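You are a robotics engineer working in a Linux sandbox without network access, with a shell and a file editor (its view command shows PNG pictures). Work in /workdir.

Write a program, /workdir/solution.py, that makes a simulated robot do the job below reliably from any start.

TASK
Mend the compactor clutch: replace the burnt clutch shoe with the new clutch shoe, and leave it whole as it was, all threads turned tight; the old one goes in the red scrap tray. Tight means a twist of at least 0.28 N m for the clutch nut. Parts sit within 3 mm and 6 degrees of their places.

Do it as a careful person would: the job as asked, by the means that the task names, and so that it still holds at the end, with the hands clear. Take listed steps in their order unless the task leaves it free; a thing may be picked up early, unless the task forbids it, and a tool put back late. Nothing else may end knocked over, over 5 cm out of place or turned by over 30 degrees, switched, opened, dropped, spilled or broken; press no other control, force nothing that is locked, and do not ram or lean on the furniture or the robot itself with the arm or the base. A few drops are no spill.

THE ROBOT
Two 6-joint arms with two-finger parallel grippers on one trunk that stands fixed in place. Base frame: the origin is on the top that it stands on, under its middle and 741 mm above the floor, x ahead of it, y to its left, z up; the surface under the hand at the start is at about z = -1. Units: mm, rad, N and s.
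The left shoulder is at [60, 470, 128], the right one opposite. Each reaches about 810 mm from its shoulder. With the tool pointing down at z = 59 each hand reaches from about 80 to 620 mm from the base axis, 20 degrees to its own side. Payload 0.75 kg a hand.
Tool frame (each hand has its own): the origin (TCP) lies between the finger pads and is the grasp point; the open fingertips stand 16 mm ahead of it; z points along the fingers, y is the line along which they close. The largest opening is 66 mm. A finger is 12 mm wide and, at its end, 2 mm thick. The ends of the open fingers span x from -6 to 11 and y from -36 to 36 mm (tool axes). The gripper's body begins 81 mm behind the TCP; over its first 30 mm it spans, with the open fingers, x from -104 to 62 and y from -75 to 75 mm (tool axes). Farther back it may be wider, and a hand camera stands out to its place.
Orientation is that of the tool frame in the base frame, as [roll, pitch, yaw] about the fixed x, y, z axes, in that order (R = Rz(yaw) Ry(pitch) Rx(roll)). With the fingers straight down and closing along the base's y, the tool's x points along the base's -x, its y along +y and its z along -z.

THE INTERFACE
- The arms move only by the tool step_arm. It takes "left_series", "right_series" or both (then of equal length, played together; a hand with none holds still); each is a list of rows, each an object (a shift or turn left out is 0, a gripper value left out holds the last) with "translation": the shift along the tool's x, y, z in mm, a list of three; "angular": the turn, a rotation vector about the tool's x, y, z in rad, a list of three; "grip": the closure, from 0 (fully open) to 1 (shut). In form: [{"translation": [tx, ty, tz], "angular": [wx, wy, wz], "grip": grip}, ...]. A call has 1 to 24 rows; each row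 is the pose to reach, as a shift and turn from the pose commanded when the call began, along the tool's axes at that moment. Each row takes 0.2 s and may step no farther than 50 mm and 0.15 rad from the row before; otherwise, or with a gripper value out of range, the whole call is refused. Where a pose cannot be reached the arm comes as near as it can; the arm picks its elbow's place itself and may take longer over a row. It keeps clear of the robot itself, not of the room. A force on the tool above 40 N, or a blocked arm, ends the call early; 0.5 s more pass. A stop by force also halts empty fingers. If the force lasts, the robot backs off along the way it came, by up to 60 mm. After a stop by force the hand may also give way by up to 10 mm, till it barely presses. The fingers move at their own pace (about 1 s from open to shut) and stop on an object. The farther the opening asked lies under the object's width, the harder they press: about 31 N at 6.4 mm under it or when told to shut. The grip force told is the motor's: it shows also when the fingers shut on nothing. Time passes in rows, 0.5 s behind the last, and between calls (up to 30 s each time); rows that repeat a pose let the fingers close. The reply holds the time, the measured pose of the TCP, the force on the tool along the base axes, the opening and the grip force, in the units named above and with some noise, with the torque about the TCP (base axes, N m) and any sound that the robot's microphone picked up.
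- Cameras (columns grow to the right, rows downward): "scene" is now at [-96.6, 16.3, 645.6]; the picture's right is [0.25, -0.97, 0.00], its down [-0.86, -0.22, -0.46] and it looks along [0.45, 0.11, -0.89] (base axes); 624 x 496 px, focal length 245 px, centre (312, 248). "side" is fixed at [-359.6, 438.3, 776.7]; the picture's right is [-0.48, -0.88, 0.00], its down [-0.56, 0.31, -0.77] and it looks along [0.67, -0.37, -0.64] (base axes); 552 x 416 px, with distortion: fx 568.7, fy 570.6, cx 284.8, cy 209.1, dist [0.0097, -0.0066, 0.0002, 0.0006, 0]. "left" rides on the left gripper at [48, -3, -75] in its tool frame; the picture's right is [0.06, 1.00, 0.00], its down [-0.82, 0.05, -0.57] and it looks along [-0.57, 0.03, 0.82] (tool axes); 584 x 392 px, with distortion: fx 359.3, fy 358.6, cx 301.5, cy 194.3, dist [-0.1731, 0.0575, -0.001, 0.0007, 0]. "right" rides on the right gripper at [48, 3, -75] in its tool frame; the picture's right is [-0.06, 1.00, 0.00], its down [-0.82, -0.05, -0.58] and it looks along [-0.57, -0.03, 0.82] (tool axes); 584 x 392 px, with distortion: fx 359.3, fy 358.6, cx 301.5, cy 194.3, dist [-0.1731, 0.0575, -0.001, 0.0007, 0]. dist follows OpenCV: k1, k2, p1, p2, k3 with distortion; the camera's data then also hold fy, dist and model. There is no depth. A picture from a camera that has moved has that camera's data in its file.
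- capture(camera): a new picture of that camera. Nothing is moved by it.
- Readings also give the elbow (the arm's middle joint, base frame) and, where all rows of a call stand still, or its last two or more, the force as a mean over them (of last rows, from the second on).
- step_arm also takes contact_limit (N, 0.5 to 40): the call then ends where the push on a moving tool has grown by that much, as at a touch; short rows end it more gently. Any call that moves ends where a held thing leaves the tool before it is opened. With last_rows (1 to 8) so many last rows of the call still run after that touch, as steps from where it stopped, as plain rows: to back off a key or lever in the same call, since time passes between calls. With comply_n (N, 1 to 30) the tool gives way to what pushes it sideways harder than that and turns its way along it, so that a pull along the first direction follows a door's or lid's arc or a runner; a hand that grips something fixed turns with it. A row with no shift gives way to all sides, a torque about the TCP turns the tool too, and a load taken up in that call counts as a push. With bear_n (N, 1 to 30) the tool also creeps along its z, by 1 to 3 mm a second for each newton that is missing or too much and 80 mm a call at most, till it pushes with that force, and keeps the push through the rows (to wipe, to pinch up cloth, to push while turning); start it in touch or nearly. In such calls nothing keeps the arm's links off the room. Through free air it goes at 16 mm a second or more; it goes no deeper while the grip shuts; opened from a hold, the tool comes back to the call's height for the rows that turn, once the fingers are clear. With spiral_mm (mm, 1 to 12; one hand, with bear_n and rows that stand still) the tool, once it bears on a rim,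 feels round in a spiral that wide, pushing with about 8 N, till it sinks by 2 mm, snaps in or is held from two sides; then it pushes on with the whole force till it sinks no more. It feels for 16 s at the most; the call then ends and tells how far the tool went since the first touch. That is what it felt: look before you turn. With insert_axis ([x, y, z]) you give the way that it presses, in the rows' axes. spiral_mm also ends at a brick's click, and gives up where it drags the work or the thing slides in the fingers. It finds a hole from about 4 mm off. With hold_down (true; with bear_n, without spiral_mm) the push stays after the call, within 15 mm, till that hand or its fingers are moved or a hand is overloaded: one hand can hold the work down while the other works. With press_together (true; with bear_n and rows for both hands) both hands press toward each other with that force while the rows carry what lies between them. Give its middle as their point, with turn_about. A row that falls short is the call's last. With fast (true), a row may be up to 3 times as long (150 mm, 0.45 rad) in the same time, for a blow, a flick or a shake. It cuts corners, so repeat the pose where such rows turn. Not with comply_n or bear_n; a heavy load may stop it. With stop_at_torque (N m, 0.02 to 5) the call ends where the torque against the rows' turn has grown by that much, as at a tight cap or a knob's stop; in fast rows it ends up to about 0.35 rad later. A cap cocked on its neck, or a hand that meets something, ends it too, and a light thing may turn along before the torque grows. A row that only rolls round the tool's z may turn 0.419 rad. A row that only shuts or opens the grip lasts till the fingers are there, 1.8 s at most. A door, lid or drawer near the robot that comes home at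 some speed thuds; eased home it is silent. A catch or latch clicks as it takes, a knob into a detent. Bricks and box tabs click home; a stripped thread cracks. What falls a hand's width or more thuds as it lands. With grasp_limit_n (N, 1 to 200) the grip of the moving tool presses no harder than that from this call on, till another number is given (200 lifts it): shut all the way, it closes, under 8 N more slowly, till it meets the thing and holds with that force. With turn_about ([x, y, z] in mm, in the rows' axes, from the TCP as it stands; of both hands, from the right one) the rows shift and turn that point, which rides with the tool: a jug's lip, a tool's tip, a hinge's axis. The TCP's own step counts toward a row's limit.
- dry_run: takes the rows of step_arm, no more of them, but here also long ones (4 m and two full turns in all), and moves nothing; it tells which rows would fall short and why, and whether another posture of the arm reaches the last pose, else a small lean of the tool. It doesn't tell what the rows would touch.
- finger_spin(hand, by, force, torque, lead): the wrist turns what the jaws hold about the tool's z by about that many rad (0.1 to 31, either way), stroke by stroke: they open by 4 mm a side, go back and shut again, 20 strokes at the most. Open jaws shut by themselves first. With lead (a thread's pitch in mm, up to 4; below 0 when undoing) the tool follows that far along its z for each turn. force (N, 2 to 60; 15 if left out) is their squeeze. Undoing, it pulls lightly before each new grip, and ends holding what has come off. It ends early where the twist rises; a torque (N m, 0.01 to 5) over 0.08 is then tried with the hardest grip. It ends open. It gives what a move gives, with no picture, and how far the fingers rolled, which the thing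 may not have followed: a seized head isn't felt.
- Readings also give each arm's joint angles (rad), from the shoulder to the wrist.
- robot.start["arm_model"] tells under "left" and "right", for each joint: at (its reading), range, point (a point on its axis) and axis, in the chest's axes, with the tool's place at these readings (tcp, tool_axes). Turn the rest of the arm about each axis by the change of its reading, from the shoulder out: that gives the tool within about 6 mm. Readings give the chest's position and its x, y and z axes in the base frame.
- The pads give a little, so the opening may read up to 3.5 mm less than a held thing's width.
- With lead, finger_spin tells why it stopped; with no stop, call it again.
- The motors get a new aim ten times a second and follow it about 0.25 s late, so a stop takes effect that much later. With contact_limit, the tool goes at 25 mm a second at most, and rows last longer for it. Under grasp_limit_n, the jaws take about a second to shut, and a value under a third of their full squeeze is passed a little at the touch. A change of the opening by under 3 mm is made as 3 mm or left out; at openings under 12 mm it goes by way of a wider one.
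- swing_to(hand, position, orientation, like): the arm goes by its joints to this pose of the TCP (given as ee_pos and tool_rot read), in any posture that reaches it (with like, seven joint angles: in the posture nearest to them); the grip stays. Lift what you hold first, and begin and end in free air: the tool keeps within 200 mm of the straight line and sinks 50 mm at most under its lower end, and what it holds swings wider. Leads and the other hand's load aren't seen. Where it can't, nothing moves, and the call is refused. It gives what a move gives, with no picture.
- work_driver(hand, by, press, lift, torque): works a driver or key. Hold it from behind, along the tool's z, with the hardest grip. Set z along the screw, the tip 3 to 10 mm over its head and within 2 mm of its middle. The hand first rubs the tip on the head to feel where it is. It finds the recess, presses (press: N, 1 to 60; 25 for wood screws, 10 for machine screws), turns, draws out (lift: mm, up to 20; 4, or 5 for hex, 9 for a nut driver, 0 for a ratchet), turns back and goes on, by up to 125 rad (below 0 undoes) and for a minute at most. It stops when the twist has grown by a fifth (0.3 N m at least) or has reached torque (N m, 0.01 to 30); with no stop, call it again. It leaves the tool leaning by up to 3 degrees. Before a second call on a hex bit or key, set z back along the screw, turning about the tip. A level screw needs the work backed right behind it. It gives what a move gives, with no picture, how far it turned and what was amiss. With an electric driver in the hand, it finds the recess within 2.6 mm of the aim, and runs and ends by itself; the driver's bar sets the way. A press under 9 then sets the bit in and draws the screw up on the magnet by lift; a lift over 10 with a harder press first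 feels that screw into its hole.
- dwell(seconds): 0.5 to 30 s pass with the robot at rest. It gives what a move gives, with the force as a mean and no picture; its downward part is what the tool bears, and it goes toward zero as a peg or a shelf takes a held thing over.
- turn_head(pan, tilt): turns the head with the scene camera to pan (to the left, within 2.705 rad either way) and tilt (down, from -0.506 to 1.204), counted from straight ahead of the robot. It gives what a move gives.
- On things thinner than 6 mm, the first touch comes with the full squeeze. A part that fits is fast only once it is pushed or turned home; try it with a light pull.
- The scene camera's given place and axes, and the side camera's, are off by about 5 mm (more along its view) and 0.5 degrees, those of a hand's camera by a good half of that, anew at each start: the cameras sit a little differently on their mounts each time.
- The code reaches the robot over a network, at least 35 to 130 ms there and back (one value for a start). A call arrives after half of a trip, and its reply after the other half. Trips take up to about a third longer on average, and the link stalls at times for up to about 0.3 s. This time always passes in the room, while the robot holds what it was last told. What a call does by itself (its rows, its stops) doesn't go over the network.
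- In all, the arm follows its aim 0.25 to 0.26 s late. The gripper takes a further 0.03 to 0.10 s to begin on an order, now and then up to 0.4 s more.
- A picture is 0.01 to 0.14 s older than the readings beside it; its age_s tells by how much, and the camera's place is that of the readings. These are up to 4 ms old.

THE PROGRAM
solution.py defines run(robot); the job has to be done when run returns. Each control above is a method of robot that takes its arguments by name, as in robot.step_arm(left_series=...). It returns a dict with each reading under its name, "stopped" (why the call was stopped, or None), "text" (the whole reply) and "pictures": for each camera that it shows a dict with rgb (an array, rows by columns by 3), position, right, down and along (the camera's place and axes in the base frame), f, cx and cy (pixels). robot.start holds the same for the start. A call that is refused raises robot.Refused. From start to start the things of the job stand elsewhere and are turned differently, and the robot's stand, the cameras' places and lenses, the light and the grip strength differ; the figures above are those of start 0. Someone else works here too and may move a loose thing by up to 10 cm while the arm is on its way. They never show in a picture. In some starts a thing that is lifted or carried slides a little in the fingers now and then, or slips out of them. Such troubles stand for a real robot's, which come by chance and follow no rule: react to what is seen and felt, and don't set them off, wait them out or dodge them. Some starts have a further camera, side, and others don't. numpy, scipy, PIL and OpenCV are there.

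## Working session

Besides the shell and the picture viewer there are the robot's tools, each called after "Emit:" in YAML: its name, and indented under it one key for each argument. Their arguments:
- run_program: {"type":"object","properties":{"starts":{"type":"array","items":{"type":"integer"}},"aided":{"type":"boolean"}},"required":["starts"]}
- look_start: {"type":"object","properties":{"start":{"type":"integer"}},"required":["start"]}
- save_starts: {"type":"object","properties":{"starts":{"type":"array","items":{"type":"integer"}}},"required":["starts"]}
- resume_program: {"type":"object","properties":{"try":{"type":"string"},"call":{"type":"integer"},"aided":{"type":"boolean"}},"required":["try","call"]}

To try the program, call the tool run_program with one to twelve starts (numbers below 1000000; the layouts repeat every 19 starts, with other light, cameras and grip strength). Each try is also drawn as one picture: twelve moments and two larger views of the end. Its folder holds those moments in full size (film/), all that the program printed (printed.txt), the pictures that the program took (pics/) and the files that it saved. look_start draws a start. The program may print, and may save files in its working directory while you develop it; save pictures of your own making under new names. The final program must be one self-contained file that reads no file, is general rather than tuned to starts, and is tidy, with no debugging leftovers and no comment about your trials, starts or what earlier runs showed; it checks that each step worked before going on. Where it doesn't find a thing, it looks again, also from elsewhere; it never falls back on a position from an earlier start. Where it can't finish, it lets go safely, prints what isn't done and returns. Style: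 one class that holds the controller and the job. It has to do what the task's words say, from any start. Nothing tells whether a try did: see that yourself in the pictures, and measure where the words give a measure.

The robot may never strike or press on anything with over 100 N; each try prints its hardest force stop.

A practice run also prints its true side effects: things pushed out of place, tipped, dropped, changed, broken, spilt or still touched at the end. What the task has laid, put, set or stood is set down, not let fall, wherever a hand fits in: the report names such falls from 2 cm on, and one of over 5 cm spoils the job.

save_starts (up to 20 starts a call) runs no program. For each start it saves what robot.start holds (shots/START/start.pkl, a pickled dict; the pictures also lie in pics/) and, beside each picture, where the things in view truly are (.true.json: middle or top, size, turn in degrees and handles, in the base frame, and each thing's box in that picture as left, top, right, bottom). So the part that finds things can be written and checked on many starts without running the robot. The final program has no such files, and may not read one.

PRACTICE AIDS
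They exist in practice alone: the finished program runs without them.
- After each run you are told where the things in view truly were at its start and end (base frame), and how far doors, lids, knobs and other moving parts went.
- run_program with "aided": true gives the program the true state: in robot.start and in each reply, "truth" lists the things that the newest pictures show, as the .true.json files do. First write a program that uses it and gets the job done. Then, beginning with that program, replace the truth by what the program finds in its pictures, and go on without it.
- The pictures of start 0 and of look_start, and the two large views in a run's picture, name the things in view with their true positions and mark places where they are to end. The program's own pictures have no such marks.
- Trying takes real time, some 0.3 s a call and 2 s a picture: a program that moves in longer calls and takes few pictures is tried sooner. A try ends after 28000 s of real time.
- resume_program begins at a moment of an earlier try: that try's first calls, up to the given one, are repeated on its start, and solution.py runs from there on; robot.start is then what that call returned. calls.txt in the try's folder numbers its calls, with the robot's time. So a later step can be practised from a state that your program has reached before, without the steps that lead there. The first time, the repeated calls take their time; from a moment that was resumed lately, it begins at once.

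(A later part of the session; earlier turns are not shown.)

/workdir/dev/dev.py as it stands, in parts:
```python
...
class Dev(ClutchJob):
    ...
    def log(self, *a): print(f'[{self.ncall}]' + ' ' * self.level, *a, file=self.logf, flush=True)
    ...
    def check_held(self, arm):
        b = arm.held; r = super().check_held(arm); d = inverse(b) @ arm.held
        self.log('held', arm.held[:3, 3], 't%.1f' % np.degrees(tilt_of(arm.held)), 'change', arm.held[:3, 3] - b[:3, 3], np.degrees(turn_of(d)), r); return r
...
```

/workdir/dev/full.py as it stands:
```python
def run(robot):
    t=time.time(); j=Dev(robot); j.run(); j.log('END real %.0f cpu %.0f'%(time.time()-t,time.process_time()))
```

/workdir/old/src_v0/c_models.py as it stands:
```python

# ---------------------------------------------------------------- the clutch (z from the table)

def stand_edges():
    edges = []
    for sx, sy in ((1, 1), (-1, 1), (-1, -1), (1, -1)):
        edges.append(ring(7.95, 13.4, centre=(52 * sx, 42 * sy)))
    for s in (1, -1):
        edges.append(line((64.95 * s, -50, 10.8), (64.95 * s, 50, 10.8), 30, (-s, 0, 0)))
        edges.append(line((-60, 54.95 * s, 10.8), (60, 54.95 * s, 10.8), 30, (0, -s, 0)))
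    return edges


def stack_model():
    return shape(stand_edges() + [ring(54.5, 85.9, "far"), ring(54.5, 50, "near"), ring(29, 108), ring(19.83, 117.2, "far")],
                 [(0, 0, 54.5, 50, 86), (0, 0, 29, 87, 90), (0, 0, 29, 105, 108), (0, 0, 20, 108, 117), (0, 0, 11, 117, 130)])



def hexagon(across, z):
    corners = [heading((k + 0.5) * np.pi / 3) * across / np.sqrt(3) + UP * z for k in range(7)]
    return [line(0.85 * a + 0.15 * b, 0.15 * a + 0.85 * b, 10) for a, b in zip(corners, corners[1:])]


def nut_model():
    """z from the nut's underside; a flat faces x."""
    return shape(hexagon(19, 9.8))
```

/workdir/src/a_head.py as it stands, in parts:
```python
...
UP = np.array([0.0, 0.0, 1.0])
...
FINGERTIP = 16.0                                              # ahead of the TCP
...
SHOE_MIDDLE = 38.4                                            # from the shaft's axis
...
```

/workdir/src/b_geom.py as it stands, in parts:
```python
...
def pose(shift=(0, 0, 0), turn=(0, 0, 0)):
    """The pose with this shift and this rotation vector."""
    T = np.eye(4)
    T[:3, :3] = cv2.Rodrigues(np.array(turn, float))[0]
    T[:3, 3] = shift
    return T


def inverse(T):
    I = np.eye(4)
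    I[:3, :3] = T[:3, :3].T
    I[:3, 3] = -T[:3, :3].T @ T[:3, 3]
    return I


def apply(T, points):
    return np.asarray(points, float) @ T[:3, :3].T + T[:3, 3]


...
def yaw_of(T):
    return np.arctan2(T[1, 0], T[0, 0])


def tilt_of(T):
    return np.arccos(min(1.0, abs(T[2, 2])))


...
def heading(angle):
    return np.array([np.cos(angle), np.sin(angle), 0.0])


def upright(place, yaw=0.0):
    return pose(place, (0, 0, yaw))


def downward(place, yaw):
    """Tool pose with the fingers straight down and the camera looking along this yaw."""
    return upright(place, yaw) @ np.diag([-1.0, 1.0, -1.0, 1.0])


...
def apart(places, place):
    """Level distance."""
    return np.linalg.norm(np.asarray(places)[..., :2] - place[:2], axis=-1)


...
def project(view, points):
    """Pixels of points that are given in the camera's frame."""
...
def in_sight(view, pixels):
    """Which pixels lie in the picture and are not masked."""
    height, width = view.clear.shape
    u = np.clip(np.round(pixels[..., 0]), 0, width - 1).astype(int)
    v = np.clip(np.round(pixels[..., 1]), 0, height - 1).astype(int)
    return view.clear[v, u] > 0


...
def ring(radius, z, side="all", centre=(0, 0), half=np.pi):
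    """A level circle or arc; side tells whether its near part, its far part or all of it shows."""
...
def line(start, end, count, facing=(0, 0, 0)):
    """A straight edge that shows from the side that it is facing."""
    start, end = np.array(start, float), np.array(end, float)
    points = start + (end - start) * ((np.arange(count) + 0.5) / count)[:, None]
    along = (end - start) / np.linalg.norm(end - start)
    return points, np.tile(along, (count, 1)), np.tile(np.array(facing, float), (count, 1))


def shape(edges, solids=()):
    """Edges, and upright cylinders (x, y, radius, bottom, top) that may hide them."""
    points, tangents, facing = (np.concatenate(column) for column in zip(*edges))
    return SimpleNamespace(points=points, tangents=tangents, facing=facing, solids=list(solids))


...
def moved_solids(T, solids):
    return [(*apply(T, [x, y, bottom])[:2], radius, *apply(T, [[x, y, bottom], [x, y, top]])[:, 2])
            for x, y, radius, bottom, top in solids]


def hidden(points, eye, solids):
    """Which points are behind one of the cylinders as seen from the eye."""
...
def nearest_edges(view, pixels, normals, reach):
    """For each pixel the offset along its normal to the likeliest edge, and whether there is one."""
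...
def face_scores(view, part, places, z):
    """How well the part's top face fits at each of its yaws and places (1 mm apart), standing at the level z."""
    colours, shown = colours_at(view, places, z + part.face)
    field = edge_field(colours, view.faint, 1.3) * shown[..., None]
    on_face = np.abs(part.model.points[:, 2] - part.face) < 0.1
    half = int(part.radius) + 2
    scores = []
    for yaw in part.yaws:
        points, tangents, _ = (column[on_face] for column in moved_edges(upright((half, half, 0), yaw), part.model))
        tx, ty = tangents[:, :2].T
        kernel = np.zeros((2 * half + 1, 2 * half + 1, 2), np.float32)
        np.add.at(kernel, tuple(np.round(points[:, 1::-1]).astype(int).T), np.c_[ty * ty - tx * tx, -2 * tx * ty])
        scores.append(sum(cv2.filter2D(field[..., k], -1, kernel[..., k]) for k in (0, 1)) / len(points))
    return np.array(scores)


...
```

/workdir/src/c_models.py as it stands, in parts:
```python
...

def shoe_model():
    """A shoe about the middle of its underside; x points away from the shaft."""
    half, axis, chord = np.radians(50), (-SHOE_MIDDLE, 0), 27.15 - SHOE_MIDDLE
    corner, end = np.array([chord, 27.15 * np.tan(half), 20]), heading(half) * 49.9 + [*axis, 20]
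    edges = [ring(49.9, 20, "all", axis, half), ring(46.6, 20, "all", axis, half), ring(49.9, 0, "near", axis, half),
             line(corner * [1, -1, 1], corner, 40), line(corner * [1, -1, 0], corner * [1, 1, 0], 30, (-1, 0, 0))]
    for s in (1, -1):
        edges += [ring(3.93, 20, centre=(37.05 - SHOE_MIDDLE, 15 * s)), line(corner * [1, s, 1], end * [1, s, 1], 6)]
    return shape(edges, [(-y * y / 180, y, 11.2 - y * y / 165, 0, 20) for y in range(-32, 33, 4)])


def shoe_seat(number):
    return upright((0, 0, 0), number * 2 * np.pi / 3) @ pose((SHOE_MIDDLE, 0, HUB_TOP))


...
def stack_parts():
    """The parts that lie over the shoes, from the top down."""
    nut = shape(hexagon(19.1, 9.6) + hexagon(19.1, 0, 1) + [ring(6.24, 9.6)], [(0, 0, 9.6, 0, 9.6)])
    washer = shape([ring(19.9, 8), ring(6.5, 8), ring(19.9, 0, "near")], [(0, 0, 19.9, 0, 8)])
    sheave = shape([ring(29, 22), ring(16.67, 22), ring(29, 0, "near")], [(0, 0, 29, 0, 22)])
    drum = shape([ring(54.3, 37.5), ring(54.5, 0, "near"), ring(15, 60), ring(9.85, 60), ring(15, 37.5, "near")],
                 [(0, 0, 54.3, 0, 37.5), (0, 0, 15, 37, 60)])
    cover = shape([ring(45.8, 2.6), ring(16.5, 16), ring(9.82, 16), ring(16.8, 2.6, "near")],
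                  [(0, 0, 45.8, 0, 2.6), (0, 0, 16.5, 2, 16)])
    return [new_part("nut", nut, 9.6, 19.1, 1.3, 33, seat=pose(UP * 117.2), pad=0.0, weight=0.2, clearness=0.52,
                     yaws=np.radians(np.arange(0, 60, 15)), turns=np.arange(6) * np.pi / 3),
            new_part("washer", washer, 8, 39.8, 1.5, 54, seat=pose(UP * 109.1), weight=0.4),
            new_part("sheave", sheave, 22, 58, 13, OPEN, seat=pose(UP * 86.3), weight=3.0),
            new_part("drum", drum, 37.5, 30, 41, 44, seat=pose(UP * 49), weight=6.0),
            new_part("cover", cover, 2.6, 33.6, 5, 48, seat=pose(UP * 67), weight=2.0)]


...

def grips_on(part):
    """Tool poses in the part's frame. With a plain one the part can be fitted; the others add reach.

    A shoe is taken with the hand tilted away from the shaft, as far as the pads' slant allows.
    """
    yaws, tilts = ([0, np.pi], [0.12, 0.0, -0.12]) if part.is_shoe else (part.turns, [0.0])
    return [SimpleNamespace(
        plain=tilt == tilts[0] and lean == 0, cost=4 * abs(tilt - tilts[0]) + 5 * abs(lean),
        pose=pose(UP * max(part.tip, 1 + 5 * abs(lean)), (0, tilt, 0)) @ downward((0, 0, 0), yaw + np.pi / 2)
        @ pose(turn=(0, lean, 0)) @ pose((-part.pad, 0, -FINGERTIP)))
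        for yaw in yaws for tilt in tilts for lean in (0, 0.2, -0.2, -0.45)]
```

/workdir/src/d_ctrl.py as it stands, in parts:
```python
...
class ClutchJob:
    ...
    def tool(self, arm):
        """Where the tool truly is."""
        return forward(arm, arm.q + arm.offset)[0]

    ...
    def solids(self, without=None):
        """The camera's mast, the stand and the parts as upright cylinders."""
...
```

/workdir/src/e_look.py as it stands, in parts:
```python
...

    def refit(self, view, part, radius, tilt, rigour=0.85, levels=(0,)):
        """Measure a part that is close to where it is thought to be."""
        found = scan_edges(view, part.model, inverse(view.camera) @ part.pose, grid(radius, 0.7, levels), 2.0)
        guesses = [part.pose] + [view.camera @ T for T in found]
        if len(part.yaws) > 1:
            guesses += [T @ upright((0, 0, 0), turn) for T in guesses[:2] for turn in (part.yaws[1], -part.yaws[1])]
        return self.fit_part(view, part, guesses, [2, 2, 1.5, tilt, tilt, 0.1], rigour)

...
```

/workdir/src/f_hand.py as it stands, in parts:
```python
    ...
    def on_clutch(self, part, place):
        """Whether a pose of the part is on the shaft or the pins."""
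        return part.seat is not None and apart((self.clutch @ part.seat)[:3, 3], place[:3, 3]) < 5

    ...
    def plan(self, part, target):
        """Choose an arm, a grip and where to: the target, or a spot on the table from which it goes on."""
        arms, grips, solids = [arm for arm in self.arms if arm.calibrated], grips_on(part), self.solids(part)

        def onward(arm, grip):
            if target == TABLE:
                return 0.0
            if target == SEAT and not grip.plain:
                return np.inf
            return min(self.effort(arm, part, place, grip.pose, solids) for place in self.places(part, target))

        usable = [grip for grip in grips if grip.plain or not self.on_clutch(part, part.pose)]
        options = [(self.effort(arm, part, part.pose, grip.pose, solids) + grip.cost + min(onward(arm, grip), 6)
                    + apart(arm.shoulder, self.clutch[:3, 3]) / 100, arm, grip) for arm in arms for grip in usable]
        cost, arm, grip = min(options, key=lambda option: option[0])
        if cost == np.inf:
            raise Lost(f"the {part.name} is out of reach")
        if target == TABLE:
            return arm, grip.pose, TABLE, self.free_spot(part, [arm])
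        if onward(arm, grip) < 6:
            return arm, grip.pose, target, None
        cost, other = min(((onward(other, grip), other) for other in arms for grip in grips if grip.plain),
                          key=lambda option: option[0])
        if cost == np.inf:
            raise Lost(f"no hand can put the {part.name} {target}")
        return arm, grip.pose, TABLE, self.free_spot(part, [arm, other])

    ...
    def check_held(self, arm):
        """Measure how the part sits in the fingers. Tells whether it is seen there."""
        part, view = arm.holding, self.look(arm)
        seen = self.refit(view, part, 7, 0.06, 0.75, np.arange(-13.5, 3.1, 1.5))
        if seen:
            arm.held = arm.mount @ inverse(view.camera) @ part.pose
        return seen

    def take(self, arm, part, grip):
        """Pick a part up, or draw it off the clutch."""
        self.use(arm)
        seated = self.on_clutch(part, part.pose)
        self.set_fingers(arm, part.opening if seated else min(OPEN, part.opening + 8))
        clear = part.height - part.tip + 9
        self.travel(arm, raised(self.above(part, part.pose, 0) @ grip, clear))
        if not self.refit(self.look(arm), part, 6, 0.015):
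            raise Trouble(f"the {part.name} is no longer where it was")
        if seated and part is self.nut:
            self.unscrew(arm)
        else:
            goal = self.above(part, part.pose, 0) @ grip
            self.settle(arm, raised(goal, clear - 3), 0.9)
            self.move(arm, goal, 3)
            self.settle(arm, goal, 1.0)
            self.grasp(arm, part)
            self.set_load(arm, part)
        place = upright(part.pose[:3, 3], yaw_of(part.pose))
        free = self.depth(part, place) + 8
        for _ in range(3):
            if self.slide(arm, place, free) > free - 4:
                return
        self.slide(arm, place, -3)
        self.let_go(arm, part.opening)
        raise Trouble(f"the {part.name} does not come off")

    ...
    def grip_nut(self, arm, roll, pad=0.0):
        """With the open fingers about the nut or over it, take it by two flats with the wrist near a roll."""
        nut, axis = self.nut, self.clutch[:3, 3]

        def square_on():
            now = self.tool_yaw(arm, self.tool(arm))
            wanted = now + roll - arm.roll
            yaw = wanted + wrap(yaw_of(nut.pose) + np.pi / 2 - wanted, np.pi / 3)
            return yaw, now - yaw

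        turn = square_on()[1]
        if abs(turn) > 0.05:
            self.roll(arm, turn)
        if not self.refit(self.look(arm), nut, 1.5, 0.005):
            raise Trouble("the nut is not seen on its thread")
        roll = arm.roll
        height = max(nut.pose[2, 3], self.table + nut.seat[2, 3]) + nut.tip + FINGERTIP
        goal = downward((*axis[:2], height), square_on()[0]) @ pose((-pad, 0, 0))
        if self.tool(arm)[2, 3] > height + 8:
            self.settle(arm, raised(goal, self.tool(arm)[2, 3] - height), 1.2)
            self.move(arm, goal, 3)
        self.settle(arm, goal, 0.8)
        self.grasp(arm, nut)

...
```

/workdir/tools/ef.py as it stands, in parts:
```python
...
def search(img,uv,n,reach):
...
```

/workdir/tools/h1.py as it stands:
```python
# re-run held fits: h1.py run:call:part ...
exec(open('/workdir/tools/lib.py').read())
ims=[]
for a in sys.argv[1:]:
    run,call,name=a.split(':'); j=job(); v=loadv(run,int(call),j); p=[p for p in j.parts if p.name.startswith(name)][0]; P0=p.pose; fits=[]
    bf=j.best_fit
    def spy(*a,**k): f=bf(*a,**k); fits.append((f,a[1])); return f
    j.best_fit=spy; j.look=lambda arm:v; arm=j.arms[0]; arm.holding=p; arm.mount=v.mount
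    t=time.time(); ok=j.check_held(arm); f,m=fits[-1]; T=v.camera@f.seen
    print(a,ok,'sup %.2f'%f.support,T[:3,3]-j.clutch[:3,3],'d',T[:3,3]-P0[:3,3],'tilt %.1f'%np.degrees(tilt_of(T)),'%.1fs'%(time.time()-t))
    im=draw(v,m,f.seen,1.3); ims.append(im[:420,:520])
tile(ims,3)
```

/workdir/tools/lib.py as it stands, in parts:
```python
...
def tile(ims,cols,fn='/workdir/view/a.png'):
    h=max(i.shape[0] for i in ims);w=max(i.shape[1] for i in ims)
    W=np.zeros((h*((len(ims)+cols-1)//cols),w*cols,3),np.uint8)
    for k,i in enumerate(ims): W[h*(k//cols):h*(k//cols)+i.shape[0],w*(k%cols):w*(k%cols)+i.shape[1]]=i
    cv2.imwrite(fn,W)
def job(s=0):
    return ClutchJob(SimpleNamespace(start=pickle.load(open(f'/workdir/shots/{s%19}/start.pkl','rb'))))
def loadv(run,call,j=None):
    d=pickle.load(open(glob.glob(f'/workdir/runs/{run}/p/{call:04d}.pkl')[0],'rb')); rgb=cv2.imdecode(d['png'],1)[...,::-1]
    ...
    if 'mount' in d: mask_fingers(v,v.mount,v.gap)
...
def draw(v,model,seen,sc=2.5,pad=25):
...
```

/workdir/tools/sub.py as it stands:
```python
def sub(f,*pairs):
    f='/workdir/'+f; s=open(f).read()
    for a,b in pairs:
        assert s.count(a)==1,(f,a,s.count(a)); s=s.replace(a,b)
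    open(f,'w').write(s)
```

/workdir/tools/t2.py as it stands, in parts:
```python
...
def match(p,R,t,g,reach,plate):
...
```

View /workdir/view/a.png

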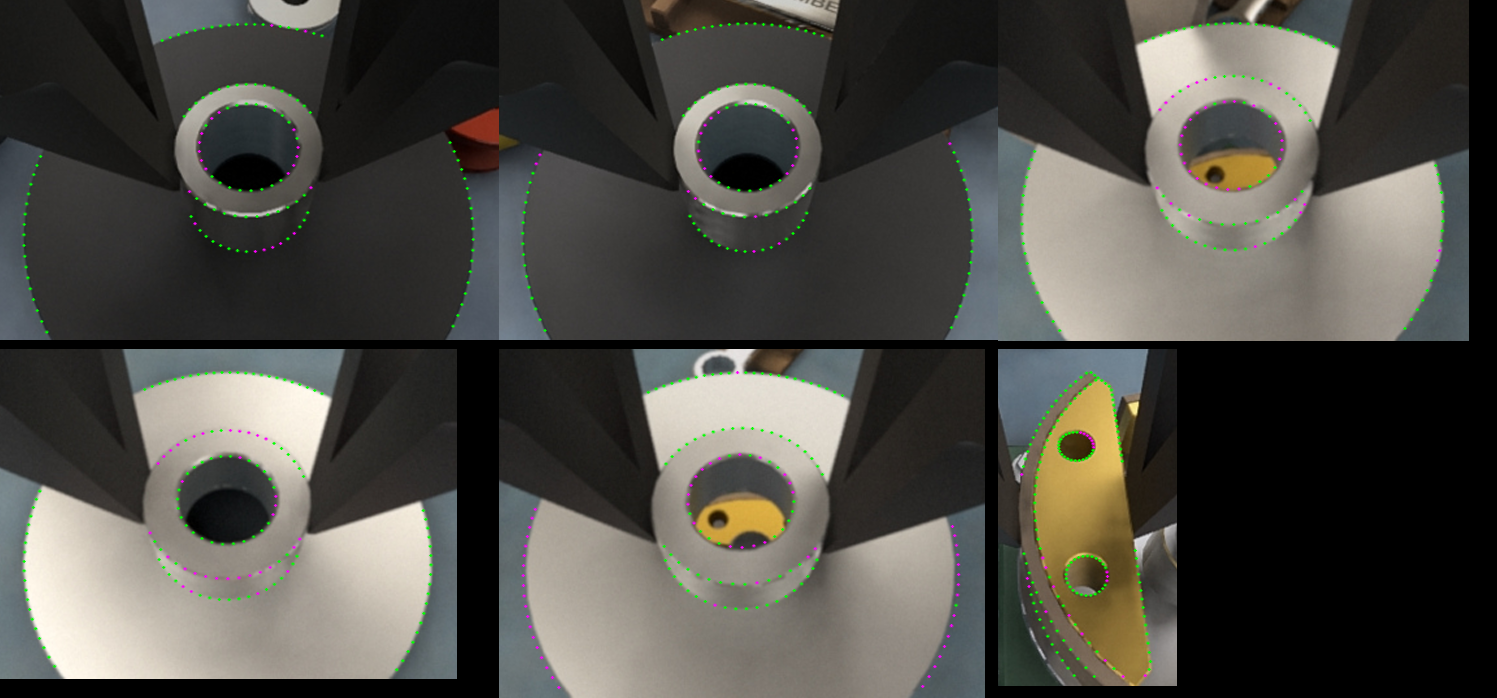

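```bash
cd /workdir && cat > tools/bf.py <<'EOF'
# bundle fit of model parameters from logged views
exec(open('/workdir/tools/lib.py').read())
import re
def gather(runs,name,least=.55,truez=None):
    out=[]
    for run in runs:
        L=open(f'/workdir/runs/{run}/log.txt').read().split('\n')
        for i,l in enumerate(L):
            m=re.match(r'\[(\d+)\] *see (\w+) sup ([\d.]+) n \d+ \[([^\]]*)\] y(\S+) t(\S+)',l)
            if m and re.search(name,m[2]) and float(m[3])>least:
                j=job(); v=loadv(run,int(m[1]),j); p=[p for p in j.parts if p.name==m[2].replace('_',' ')][0]
                held=' held ' in L[i+1]; T=upright(j.clutch[:3,3]+np.array(m[4].split(),float),np.radians(float(m[5])))
                if held:
                    arm=j.arms[0]; arm.holding=p; arm.mount=v.mount; j.look=lambda a:v; j.check_held(arm); T=p.pose
                sol=j.solids(p); sol=moved_solids(inverse(upright(T[:3,3],yaw_of(T))),sol[apart(sol,T[:3,3])<150])
                z=T[2,3]-j.table; z0=None if held else min([0,4,p.seat[2,3] if p.seat is not None else 46],key=lambda a:abs(a-z))
                if z0 is not None: T[2,3]=j.table+z0
                out.append(SimpleNamespace(v=v,T=T,held=held,sol=sol,tag=f'{run}:{m[1]}'))
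    return out
def bundle(V,make,p0,sd,reaches=(5,3,2,2,2)):
    p=np.array(p0,float); n=len(p)
    for o in V: o.x=np.zeros(6); o.sp=np.array([3,3,3,.1,.1,.1] if o.held else [2,2,.6,.005,.005,.05])
    for reach in reaches:
        for it in range(3):
            H=np.diag(np.array(sd,float)**-2); g=H@(p-p0); back=[]
            M=make(p); Ms=[make(p+.01*e) for e in np.eye(n)]
            for o in V:
                S=lambda x:inverse(o.v.camera)@o.T@pose(x[:3],x[3:]); seen=S(o.x); eye=inverse(seen)[:3,3]
                k=(((eye-M.points)*M.facing).sum(1)>=0)&~hidden(M.points,eye,M.solids+o.sol)
                uv=project(o.v,apply(seen,M.points)); k&=in_sight(o.v,uv); al=project(o.v,apply(seen,M.points+.1*M.tangents))-uv; nr=al[:,::-1]*[-1,1]/np.linalg.norm(al,axis=1,keepdims=True)
                off,f=nearest_edges(o.v,uv[k],nr[k],reach); idx=np.flatnonzero(k)[f]; r=-off[f]; o.sup=(abs(r)<.9).sum()/k.sum(); o.seen=seen
                d=lambda P,s:((project(o.v,apply(s,P[idx]))-uv[idx])*nr[idx]).sum(1)
                A=np.array([d(m.points,seen)/.01 for m in Ms]).T; B=np.array([d(M.points,S(o.x+e))/e.sum() for e in np.diag([.01]*3+[1e-4]*3)]).T
                w=1/(1+(r/(reach/3))**2); Hb=B.T@(B*w[:,None])+np.diag(o.sp**-2); gb=B.T@(w*r)+o.x/o.sp**2; C=A.T@(B*w[:,None]); Hi=np.linalg.inv(Hb)
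                H=H+A.T@(A*w[:,None])-C@Hi@C.T; g=g+A.T@(w*r)-C@Hi@gb; back.append((o,Hi,gb,C))
            dp=-np.linalg.solve(H,g); p+=dp
            for o,Hi,gb,C in back: o.x-=Hi@(gb+C.T@dp)
    return p,np.sqrt(np.diag(np.linalg.inv(H)))
def ringn(r,z,n,side='all',centre=(0,0),half=np.pi):
    a=((np.arange(n)+.5)/n*2-1)*half; out=np.c_[np.cos(a),np.sin(a),np.zeros(n)]
    return out*r+[*centre,z],np.cross(UP,out),out*{"near":1,"far":-1,"all":0}[side]
EOF
cat > /tmp/t.py <<'EOF'
exec(open('/workdir/tools/bf.py').read())
R=['025_start0','026_start0','026_start6','026_start9']
V=gather(R,'cover'); V=V[:14]+V[-22:]
mk=lambda p:shape([ringn(p[0],p[1],130),ringn(p[2],p[3],52),ringn(p[4],p[5],40),ringn(p[6],p[7],52,'near')],[(0,0,45,0,1),(0,0,16.3,2,15)])
p,s=bundle(V,mk,[45.8,2.6,16.5,16,9.82,16,16.8,2.6],[1]*8); print('cover',p,s,[(o.held*'H')+'%.2f'%o.sup for o in V]); ims=[draw(o.v,mk(p),o.seen,1.6)[:420] for o in V if o.held][-2:]
V=gather(R,'drum',.25)[:40]
mk=lambda p:shape([ringn(p[0],p[1],130),ringn(p[2],p[3],130,'near'),ringn(p[4],p[5],48),ringn(p[6],p[7],40),ringn(p[8],p[9],48,'near')],[(0,0,54,1,36),(0,0,14.7,37,59)])
p,s=bundle(V,mk,[54.3,37.5,54.5,0,15,60,9.85,60,15,37.5],[1]*10); print('drum',p,s,[(o.held*'H')+'%.2f'%o.sup for o in V])
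V=gather(R,'sheave')
mk=lambda p:shape([ringn(p[0],p[1],91),ringn(p[2],p[3],52),ringn(p[4],p[5],91,'near')],[(0,0,28.5,1,21)])
p,s=bundle(V,mk,[29,22,16.67,22,29,0],[1]*6); print('sheave',p,s,[(o.held*'H')+'%.2f'%o.sup for o in V]); ims+=[draw(o.v,mk(p),o.seen,2)[:420] for o in V if o.held][-1:]
V=gather(R,'washer')
mk=lambda p:shape([ringn(p[0],p[1],62),ringn(p[2],p[3],28),ringn(p[4],p[5],62,'near')],[(0,0,19.5,1,7)])
p,s=bundle(V,mk,[19.9,8,6.5,8,19.9,0],[1]*6); print('washer',p,s,[(o.held*'H')+'%.2f'%o.sup for o in V]); ims+=[draw(o.v,mk(p),o.seen,2.6)[:420] for o in V if o.held][-1:]
tile(ims,2)
EOF
python3 /tmp/t.py
```

```text
cover [45.77  2.07 17.02 15.64  9.87 15.06 16.97  2.7 ] [0.11 0.34 0.04 0.31 0.03 0.31 0.05 0.35] ['0.88', '0.85', 'H0.85', '0.87', '0.89', '0.87', '0.91', 'H0.89', '0.90', '0.88', 'H0.74', 'H0.90', '0.90', '0.92', '0.93', 'H0.80', 'H0.92', '0.89', '0.91', 'H0.92', '0.83', '0.82', 'H0.88', '0.87', '0.88', '0.82', 'H0.83', '0.87', '0.82', '0.81', 'H0.95', '0.85', '0.86', '0.87', 'H0.82', '0.87']
drum [54.42 36.75 54.45  0.18 14.96 59.67 10.02 59.26 14.97 37.55] [0.11 0.29 0.14 0.47 0.03 0.26 0.03 0.26 0.05 0.32] ['0.88', '0.87', 'H0.89', '0.93', '0.84', '0.91', 'H0.86', '0.86', '0.89', '0.86', 'H0.93', '0.87', '0.95', '0.93', 'H0.89', '0.94', '0.94', '0.93', 'H0.93', 'H0.89', '0.94', '0.96', 'H0.92', '0.93', '0.94', '0.88', '0.09', '0.86', '0.87', '0.15', '0.84', '0.12', '0.88', '0.85']
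sheave [29.04 21.49 16.57 22.01 29.02  0.82] [0.09 0.39 0.05 0.39 0.1  0.47] ['0.89', '0.95', 'H0.93', '0.83', '0.88', '0.93', 'H0.88', '0.86', '0.85', '0.84', 'H0.95', '0.87', '0.87', '0.97', 'H0.99', '0.93', '0.94', '0.99', 'H0.99', '0.86', '0.88', '0.96', 'H0.93', '0.89']
washer [19.86  8.14  6.56  8.18 19.37 -0.86] [0.07 0.42 0.03 0.42 0.1  0.46] ['0.79', '0.90', 'H0.84', '0.84', '0.82', '0.74', 'H0.87', '0.80', '0.80', '0.85', 'H0.89', '0.96', '0.89', '0.96', 'H0.83', '0.94', '0.92', '0.79', 'H0.90', '0.85', '0.86', '0.97', 'H0.82', '0.94']
```

View /workdir/view/a.png

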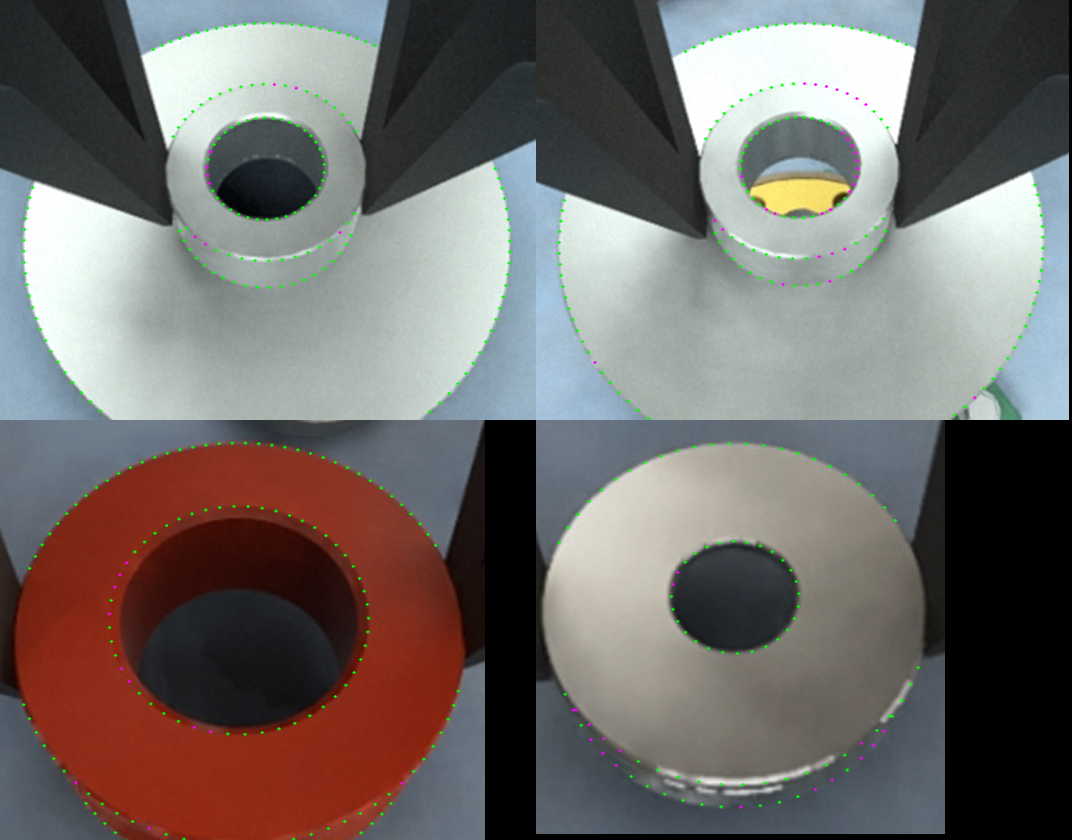

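```bash
cd /workdir && cat > /tmp/e.py <<'EOF'
exec(open('tools/sub.py').read())
sub('src/c_models.py',
('[ring(29, 22), ring(16.67, 22), ring(29, 0, "near")]','[ring(29, 21.5), ring(16.6, 22), ring(29, 0.6, "near")]'),
('''[ring(54.3, 37.5), ring(54.5, 0, "near"), ring(15, 60), ring(9.85, 60), ring(15, 37.5, "near")],
                 [(0, 0, 54.3, 0, 37.5), (0, 0, 15, 37, 60)])''','''[ring(54.45, 36.9), ring(54.45, 0, "near"), ring(15, 59.7), ring(10, 59.3), ring(15, 37.6, "near")],
                 [(0, 0, 54.4, 0, 37), (0, 0, 15, 37, 59.5)])'''),
('''[ring(45.8, 2.6), ring(16.5, 16), ring(9.82, 16), ring(16.8, 2.6, "near")],
                  [(0, 0, 45.8, 0, 2.6), (0, 0, 16.5, 2, 16)])''','''[ring(45.8, 2.2), ring(17, 15.7), ring(9.87, 15.2), ring(17, 2.8, "near")],
                  [(0, 0, 45.8, 0, 2.4), (0, 0, 17, 2, 15.4)])'''),
('"drum", drum, 37.5,','"drum", drum, 36.9,'),('"cover", cover, 2.6,','"cover", cover, 2.2,'),('"sheave", sheave, 22,','"sheave", sheave, 21.7,'))
sub('src/b_geom.py',('- part.face) < 0.1','- part.face) < 0.4'))
EOF
python3 /tmp/e.py; cat > /tmp/t.py <<'EOF'
exec(open('/workdir/tools/bf.py').read())
R=['025_start0','026_start0','026_start6']
V=gather(R,'^(new|burnt)_shoe')
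def mk(p):
    ro,zo,rl,zl,rb,zb,ch,zc,rh,zh,xh,yh,hf=p
    half,axis,chord=np.radians(hf),(-SHOE_MIDDLE,0),ch-SHOE_MIDDLE
    corner,end=np.array([chord,ch*np.tan(half),zc]),heading(half)*ro+[*axis,zo]
    e=[ringn(ro,zo,43,'all',axis,half),ringn(rl,zl,40,'all',axis,half),ringn(rb,zb,43,'near',axis,half),line(corner*[1,-1,1],corner,40),line(corner*[1,-1,0],corner*[1,1,0],30,(-1,0,0))]
    for s in (1,-1): e+=[ringn(rh,zh,28,centre=(xh-SHOE_MIDDLE,yh*s)),line(corner*[1,s,1],end*[1,s,1],6)]
    return shape(e,[(-y*y/180,y,11.2-y*y/165,0,19) for y in range(-32,33,4)])
p,s=bundle(V,mk,[49.9,20,46.6,20,49.9,0,27.15,20,3.93,20,37.05,15,50],[.5]*13,(3,2,2,2)); print(p,s,[(o.held*'H')+'%.2f'%o.sup for o in V])
ims=[]
for o in V:
    if o.held: T=o.v.camera@o.seen; print(o.tag,T[:3,3]-o.v.clutch[:3,3],np.degrees(tilt_of(T)).round(1)); ims.append(draw(o.v,mk(p),o.seen,2.6)[:800,:340])
tile(ims[-5:],5)
EOF
python3 /tmp/t.py
```

```text
[50.08 19.87 46.73 19.77 50.02  0.03 27.41 19.97  4.   19.83 37.24 15.08 49.96] [0.1  0.14 0.1  0.14 0.11 0.21 0.09 0.15 0.01 0.14 0.1  0.03 0.09] ['0.79', '0.87', 'H0.97', '0.94', '0.94', '0.97', 'H0.85', '1.00', '0.75', '0.88', 'H0.96', '0.93', '0.95', '0.98', '0.99', '0.96', 'H0.89', 'H0.91', '1.00', '0.94', 'H0.90', '0.99', '0.82', '0.94', 'H0.96', '0.99', '0.91', '0.95', 'H0.88', '0.97']
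025_start0:299 [  9.13 316.94  47.54] 5.5
025_start0:337 [-34.35  -9.6   75.59] 11.7
026_start0:300 [  8.56 317.14  46.82] 6.0
026_start0:355 [-35.13  -9.65  68.23] 5.9
026_start0:409 [ -30.06 -146.66    5.92] 0.4
026_start0:433 [-33.62 -10.21  72.01] 6.2
026_start6:285 [ 16.32 308.91  45.82] 6.0
026_start6:319 [-35.09  -7.38  72.16] 4.8
```

View /workdir/view/a.png

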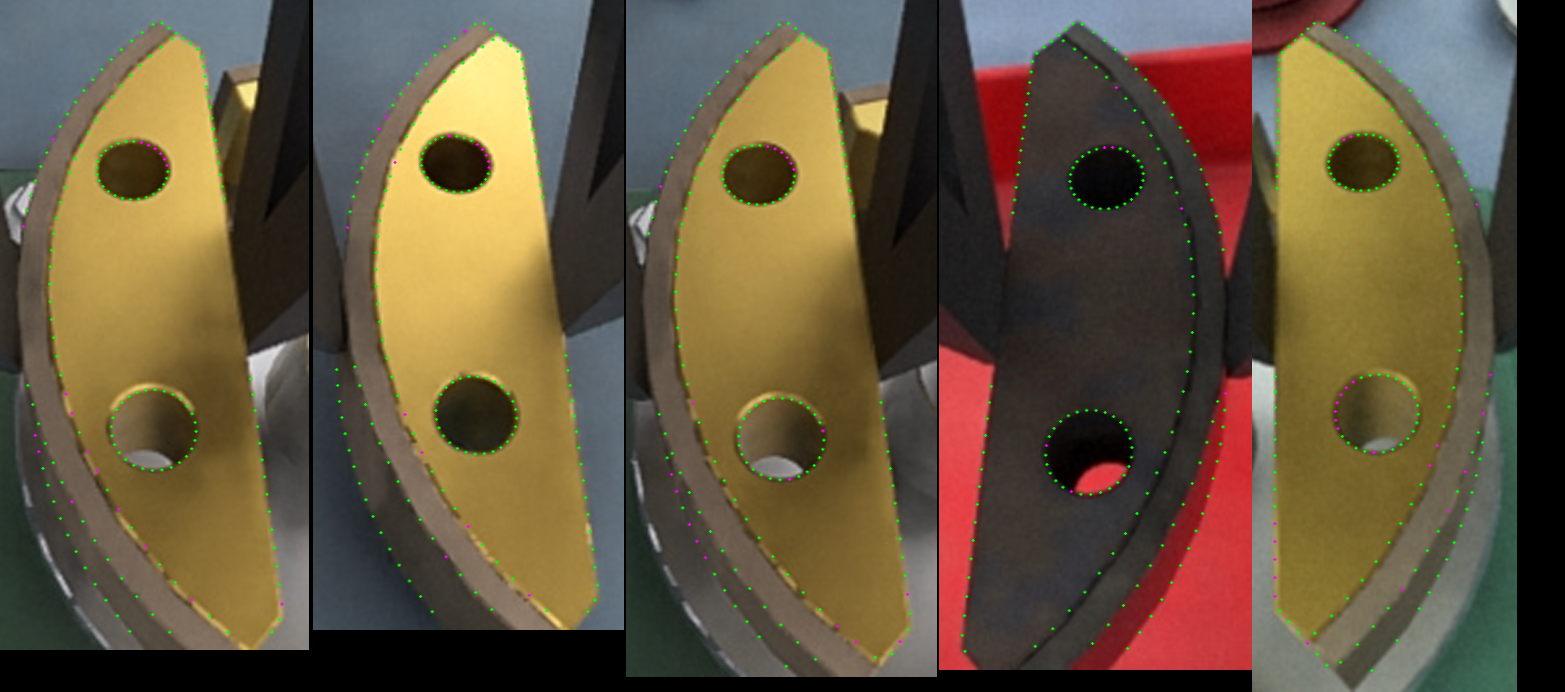

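```bash
cd /workdir
cat > /tmp/e.py <<'EOF'
exec(open('tools/sub.py').read())
s=open('src/c_models.py').read()
a=s.index('def shoe_model'); b=s.index('def shoe_seat')
s=s[:a]+'''def shoe_model():
    """A shoe about the middle of its underside; x points away from the shaft."""
    half, axis, chord = np.radians(50), (-SHOE_MIDDLE, 0), 27.35
    corner, end = np.array([chord - SHOE_MIDDLE, chord * np.tan(half), 20]), heading(half) * 50 + [*axis, 20]
    edges = [ring(50, 19.9, "all", axis, half), ring(46.65, 19.8, "all", axis, half), ring(50, 0, "near", axis, half),
             line(corner * [1, -1, 1], corner, 40), line(corner * [1, -1, 0], corner * [1, 1, 0], 30, (-1, 0, 0))]
    for s in (1, -1):
        edges += [ring(4, 19.85, centre=(37.15 - SHOE_MIDDLE, 15.05 * s)), line(corner * [1, s, 1], end * [1, s, 1], 6)]
    return shape(edges, [(-y * y / 180, y, 11.2 - y * y / 165, 0, 20) for y in range(-32, 33, 4)])


'''+s[b:]
a=s.index('def grips_on')
s=s[:a]+'''def grips_on(part, seated=False):
    """Tool poses in the part's frame. With a plain one the part can be fitted; the others add reach.

    A seated shoe is taken with the hand tilted away from the shaft.
    """
    yaws, tilts = part.turns, [0.0]
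    if part.is_shoe:
        yaws, tilts = [0, np.pi], [0.12] if seated else [0.0, 0.12, -0.12]
    return [SimpleNamespace(
        plain=tilt == tilts[0] and lean == 0, cost=4 * abs(tilt - tilts[0]) + 5 * abs(lean),
        pose=pose(UP * max(part.tip, 1 + 5 * abs(lean)), (0, tilt, 0)) @ downward((0, 0, 0), yaw + np.pi / 2)
        @ pose(turn=(0, lean, 0)) @ pose((-part.pad, 0, -FINGERTIP)))
        for yaw in yaws for tilt in tilts for lean in ([0] if seated else [0, 0.2, -0.2, -0.45])]
'''
open('src/c_models.py','w').write(s)
sub('src/f_hand.py',
('''        usable = [grip for grip in grips if grip.plain or not self.on_clutch(part, part.pose)]
''','''        usable = grips_on(part, self.on_clutch(part, part.pose))
'''),
('''        seen = self.refit(view, part, 7, 0.06, 0.75, np.arange(-13.5, 3.1, 1.5))
''','''        pads = self.tool(arm) @ pose((0, 0, FINGERTIP - 2))
        part.pose = pads @ pose(turn=(-arm.held[1, 2], 0, 0)) @ inverse(pads) @ part.pose    # they set it square
        tilts = (0.1, 0.01) if part.is_shoe else (0.06, 0.06)
        seen = self.refit(view, part, 7, tilts, 0.75, np.arange(-13.5, 3.1, 1.5))
'''),
('part, 6, 0.015):','part, 6, (0.015, 0.015)):'),('nut, 1.5, 0.005):','nut, 1.5, (0.005, 0.005)):'))
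sub('src/e_look.py',('radius, tilt, rigour','radius, tilts, rigour'),('[2, 2, 1.5, tilt, tilt, 0.1]','[2, 2, 1.5, *tilts, 0.1]'))
EOF
python3 /tmp/e.py; ./build.sh dev/full.py
```

```text
(no output)
```

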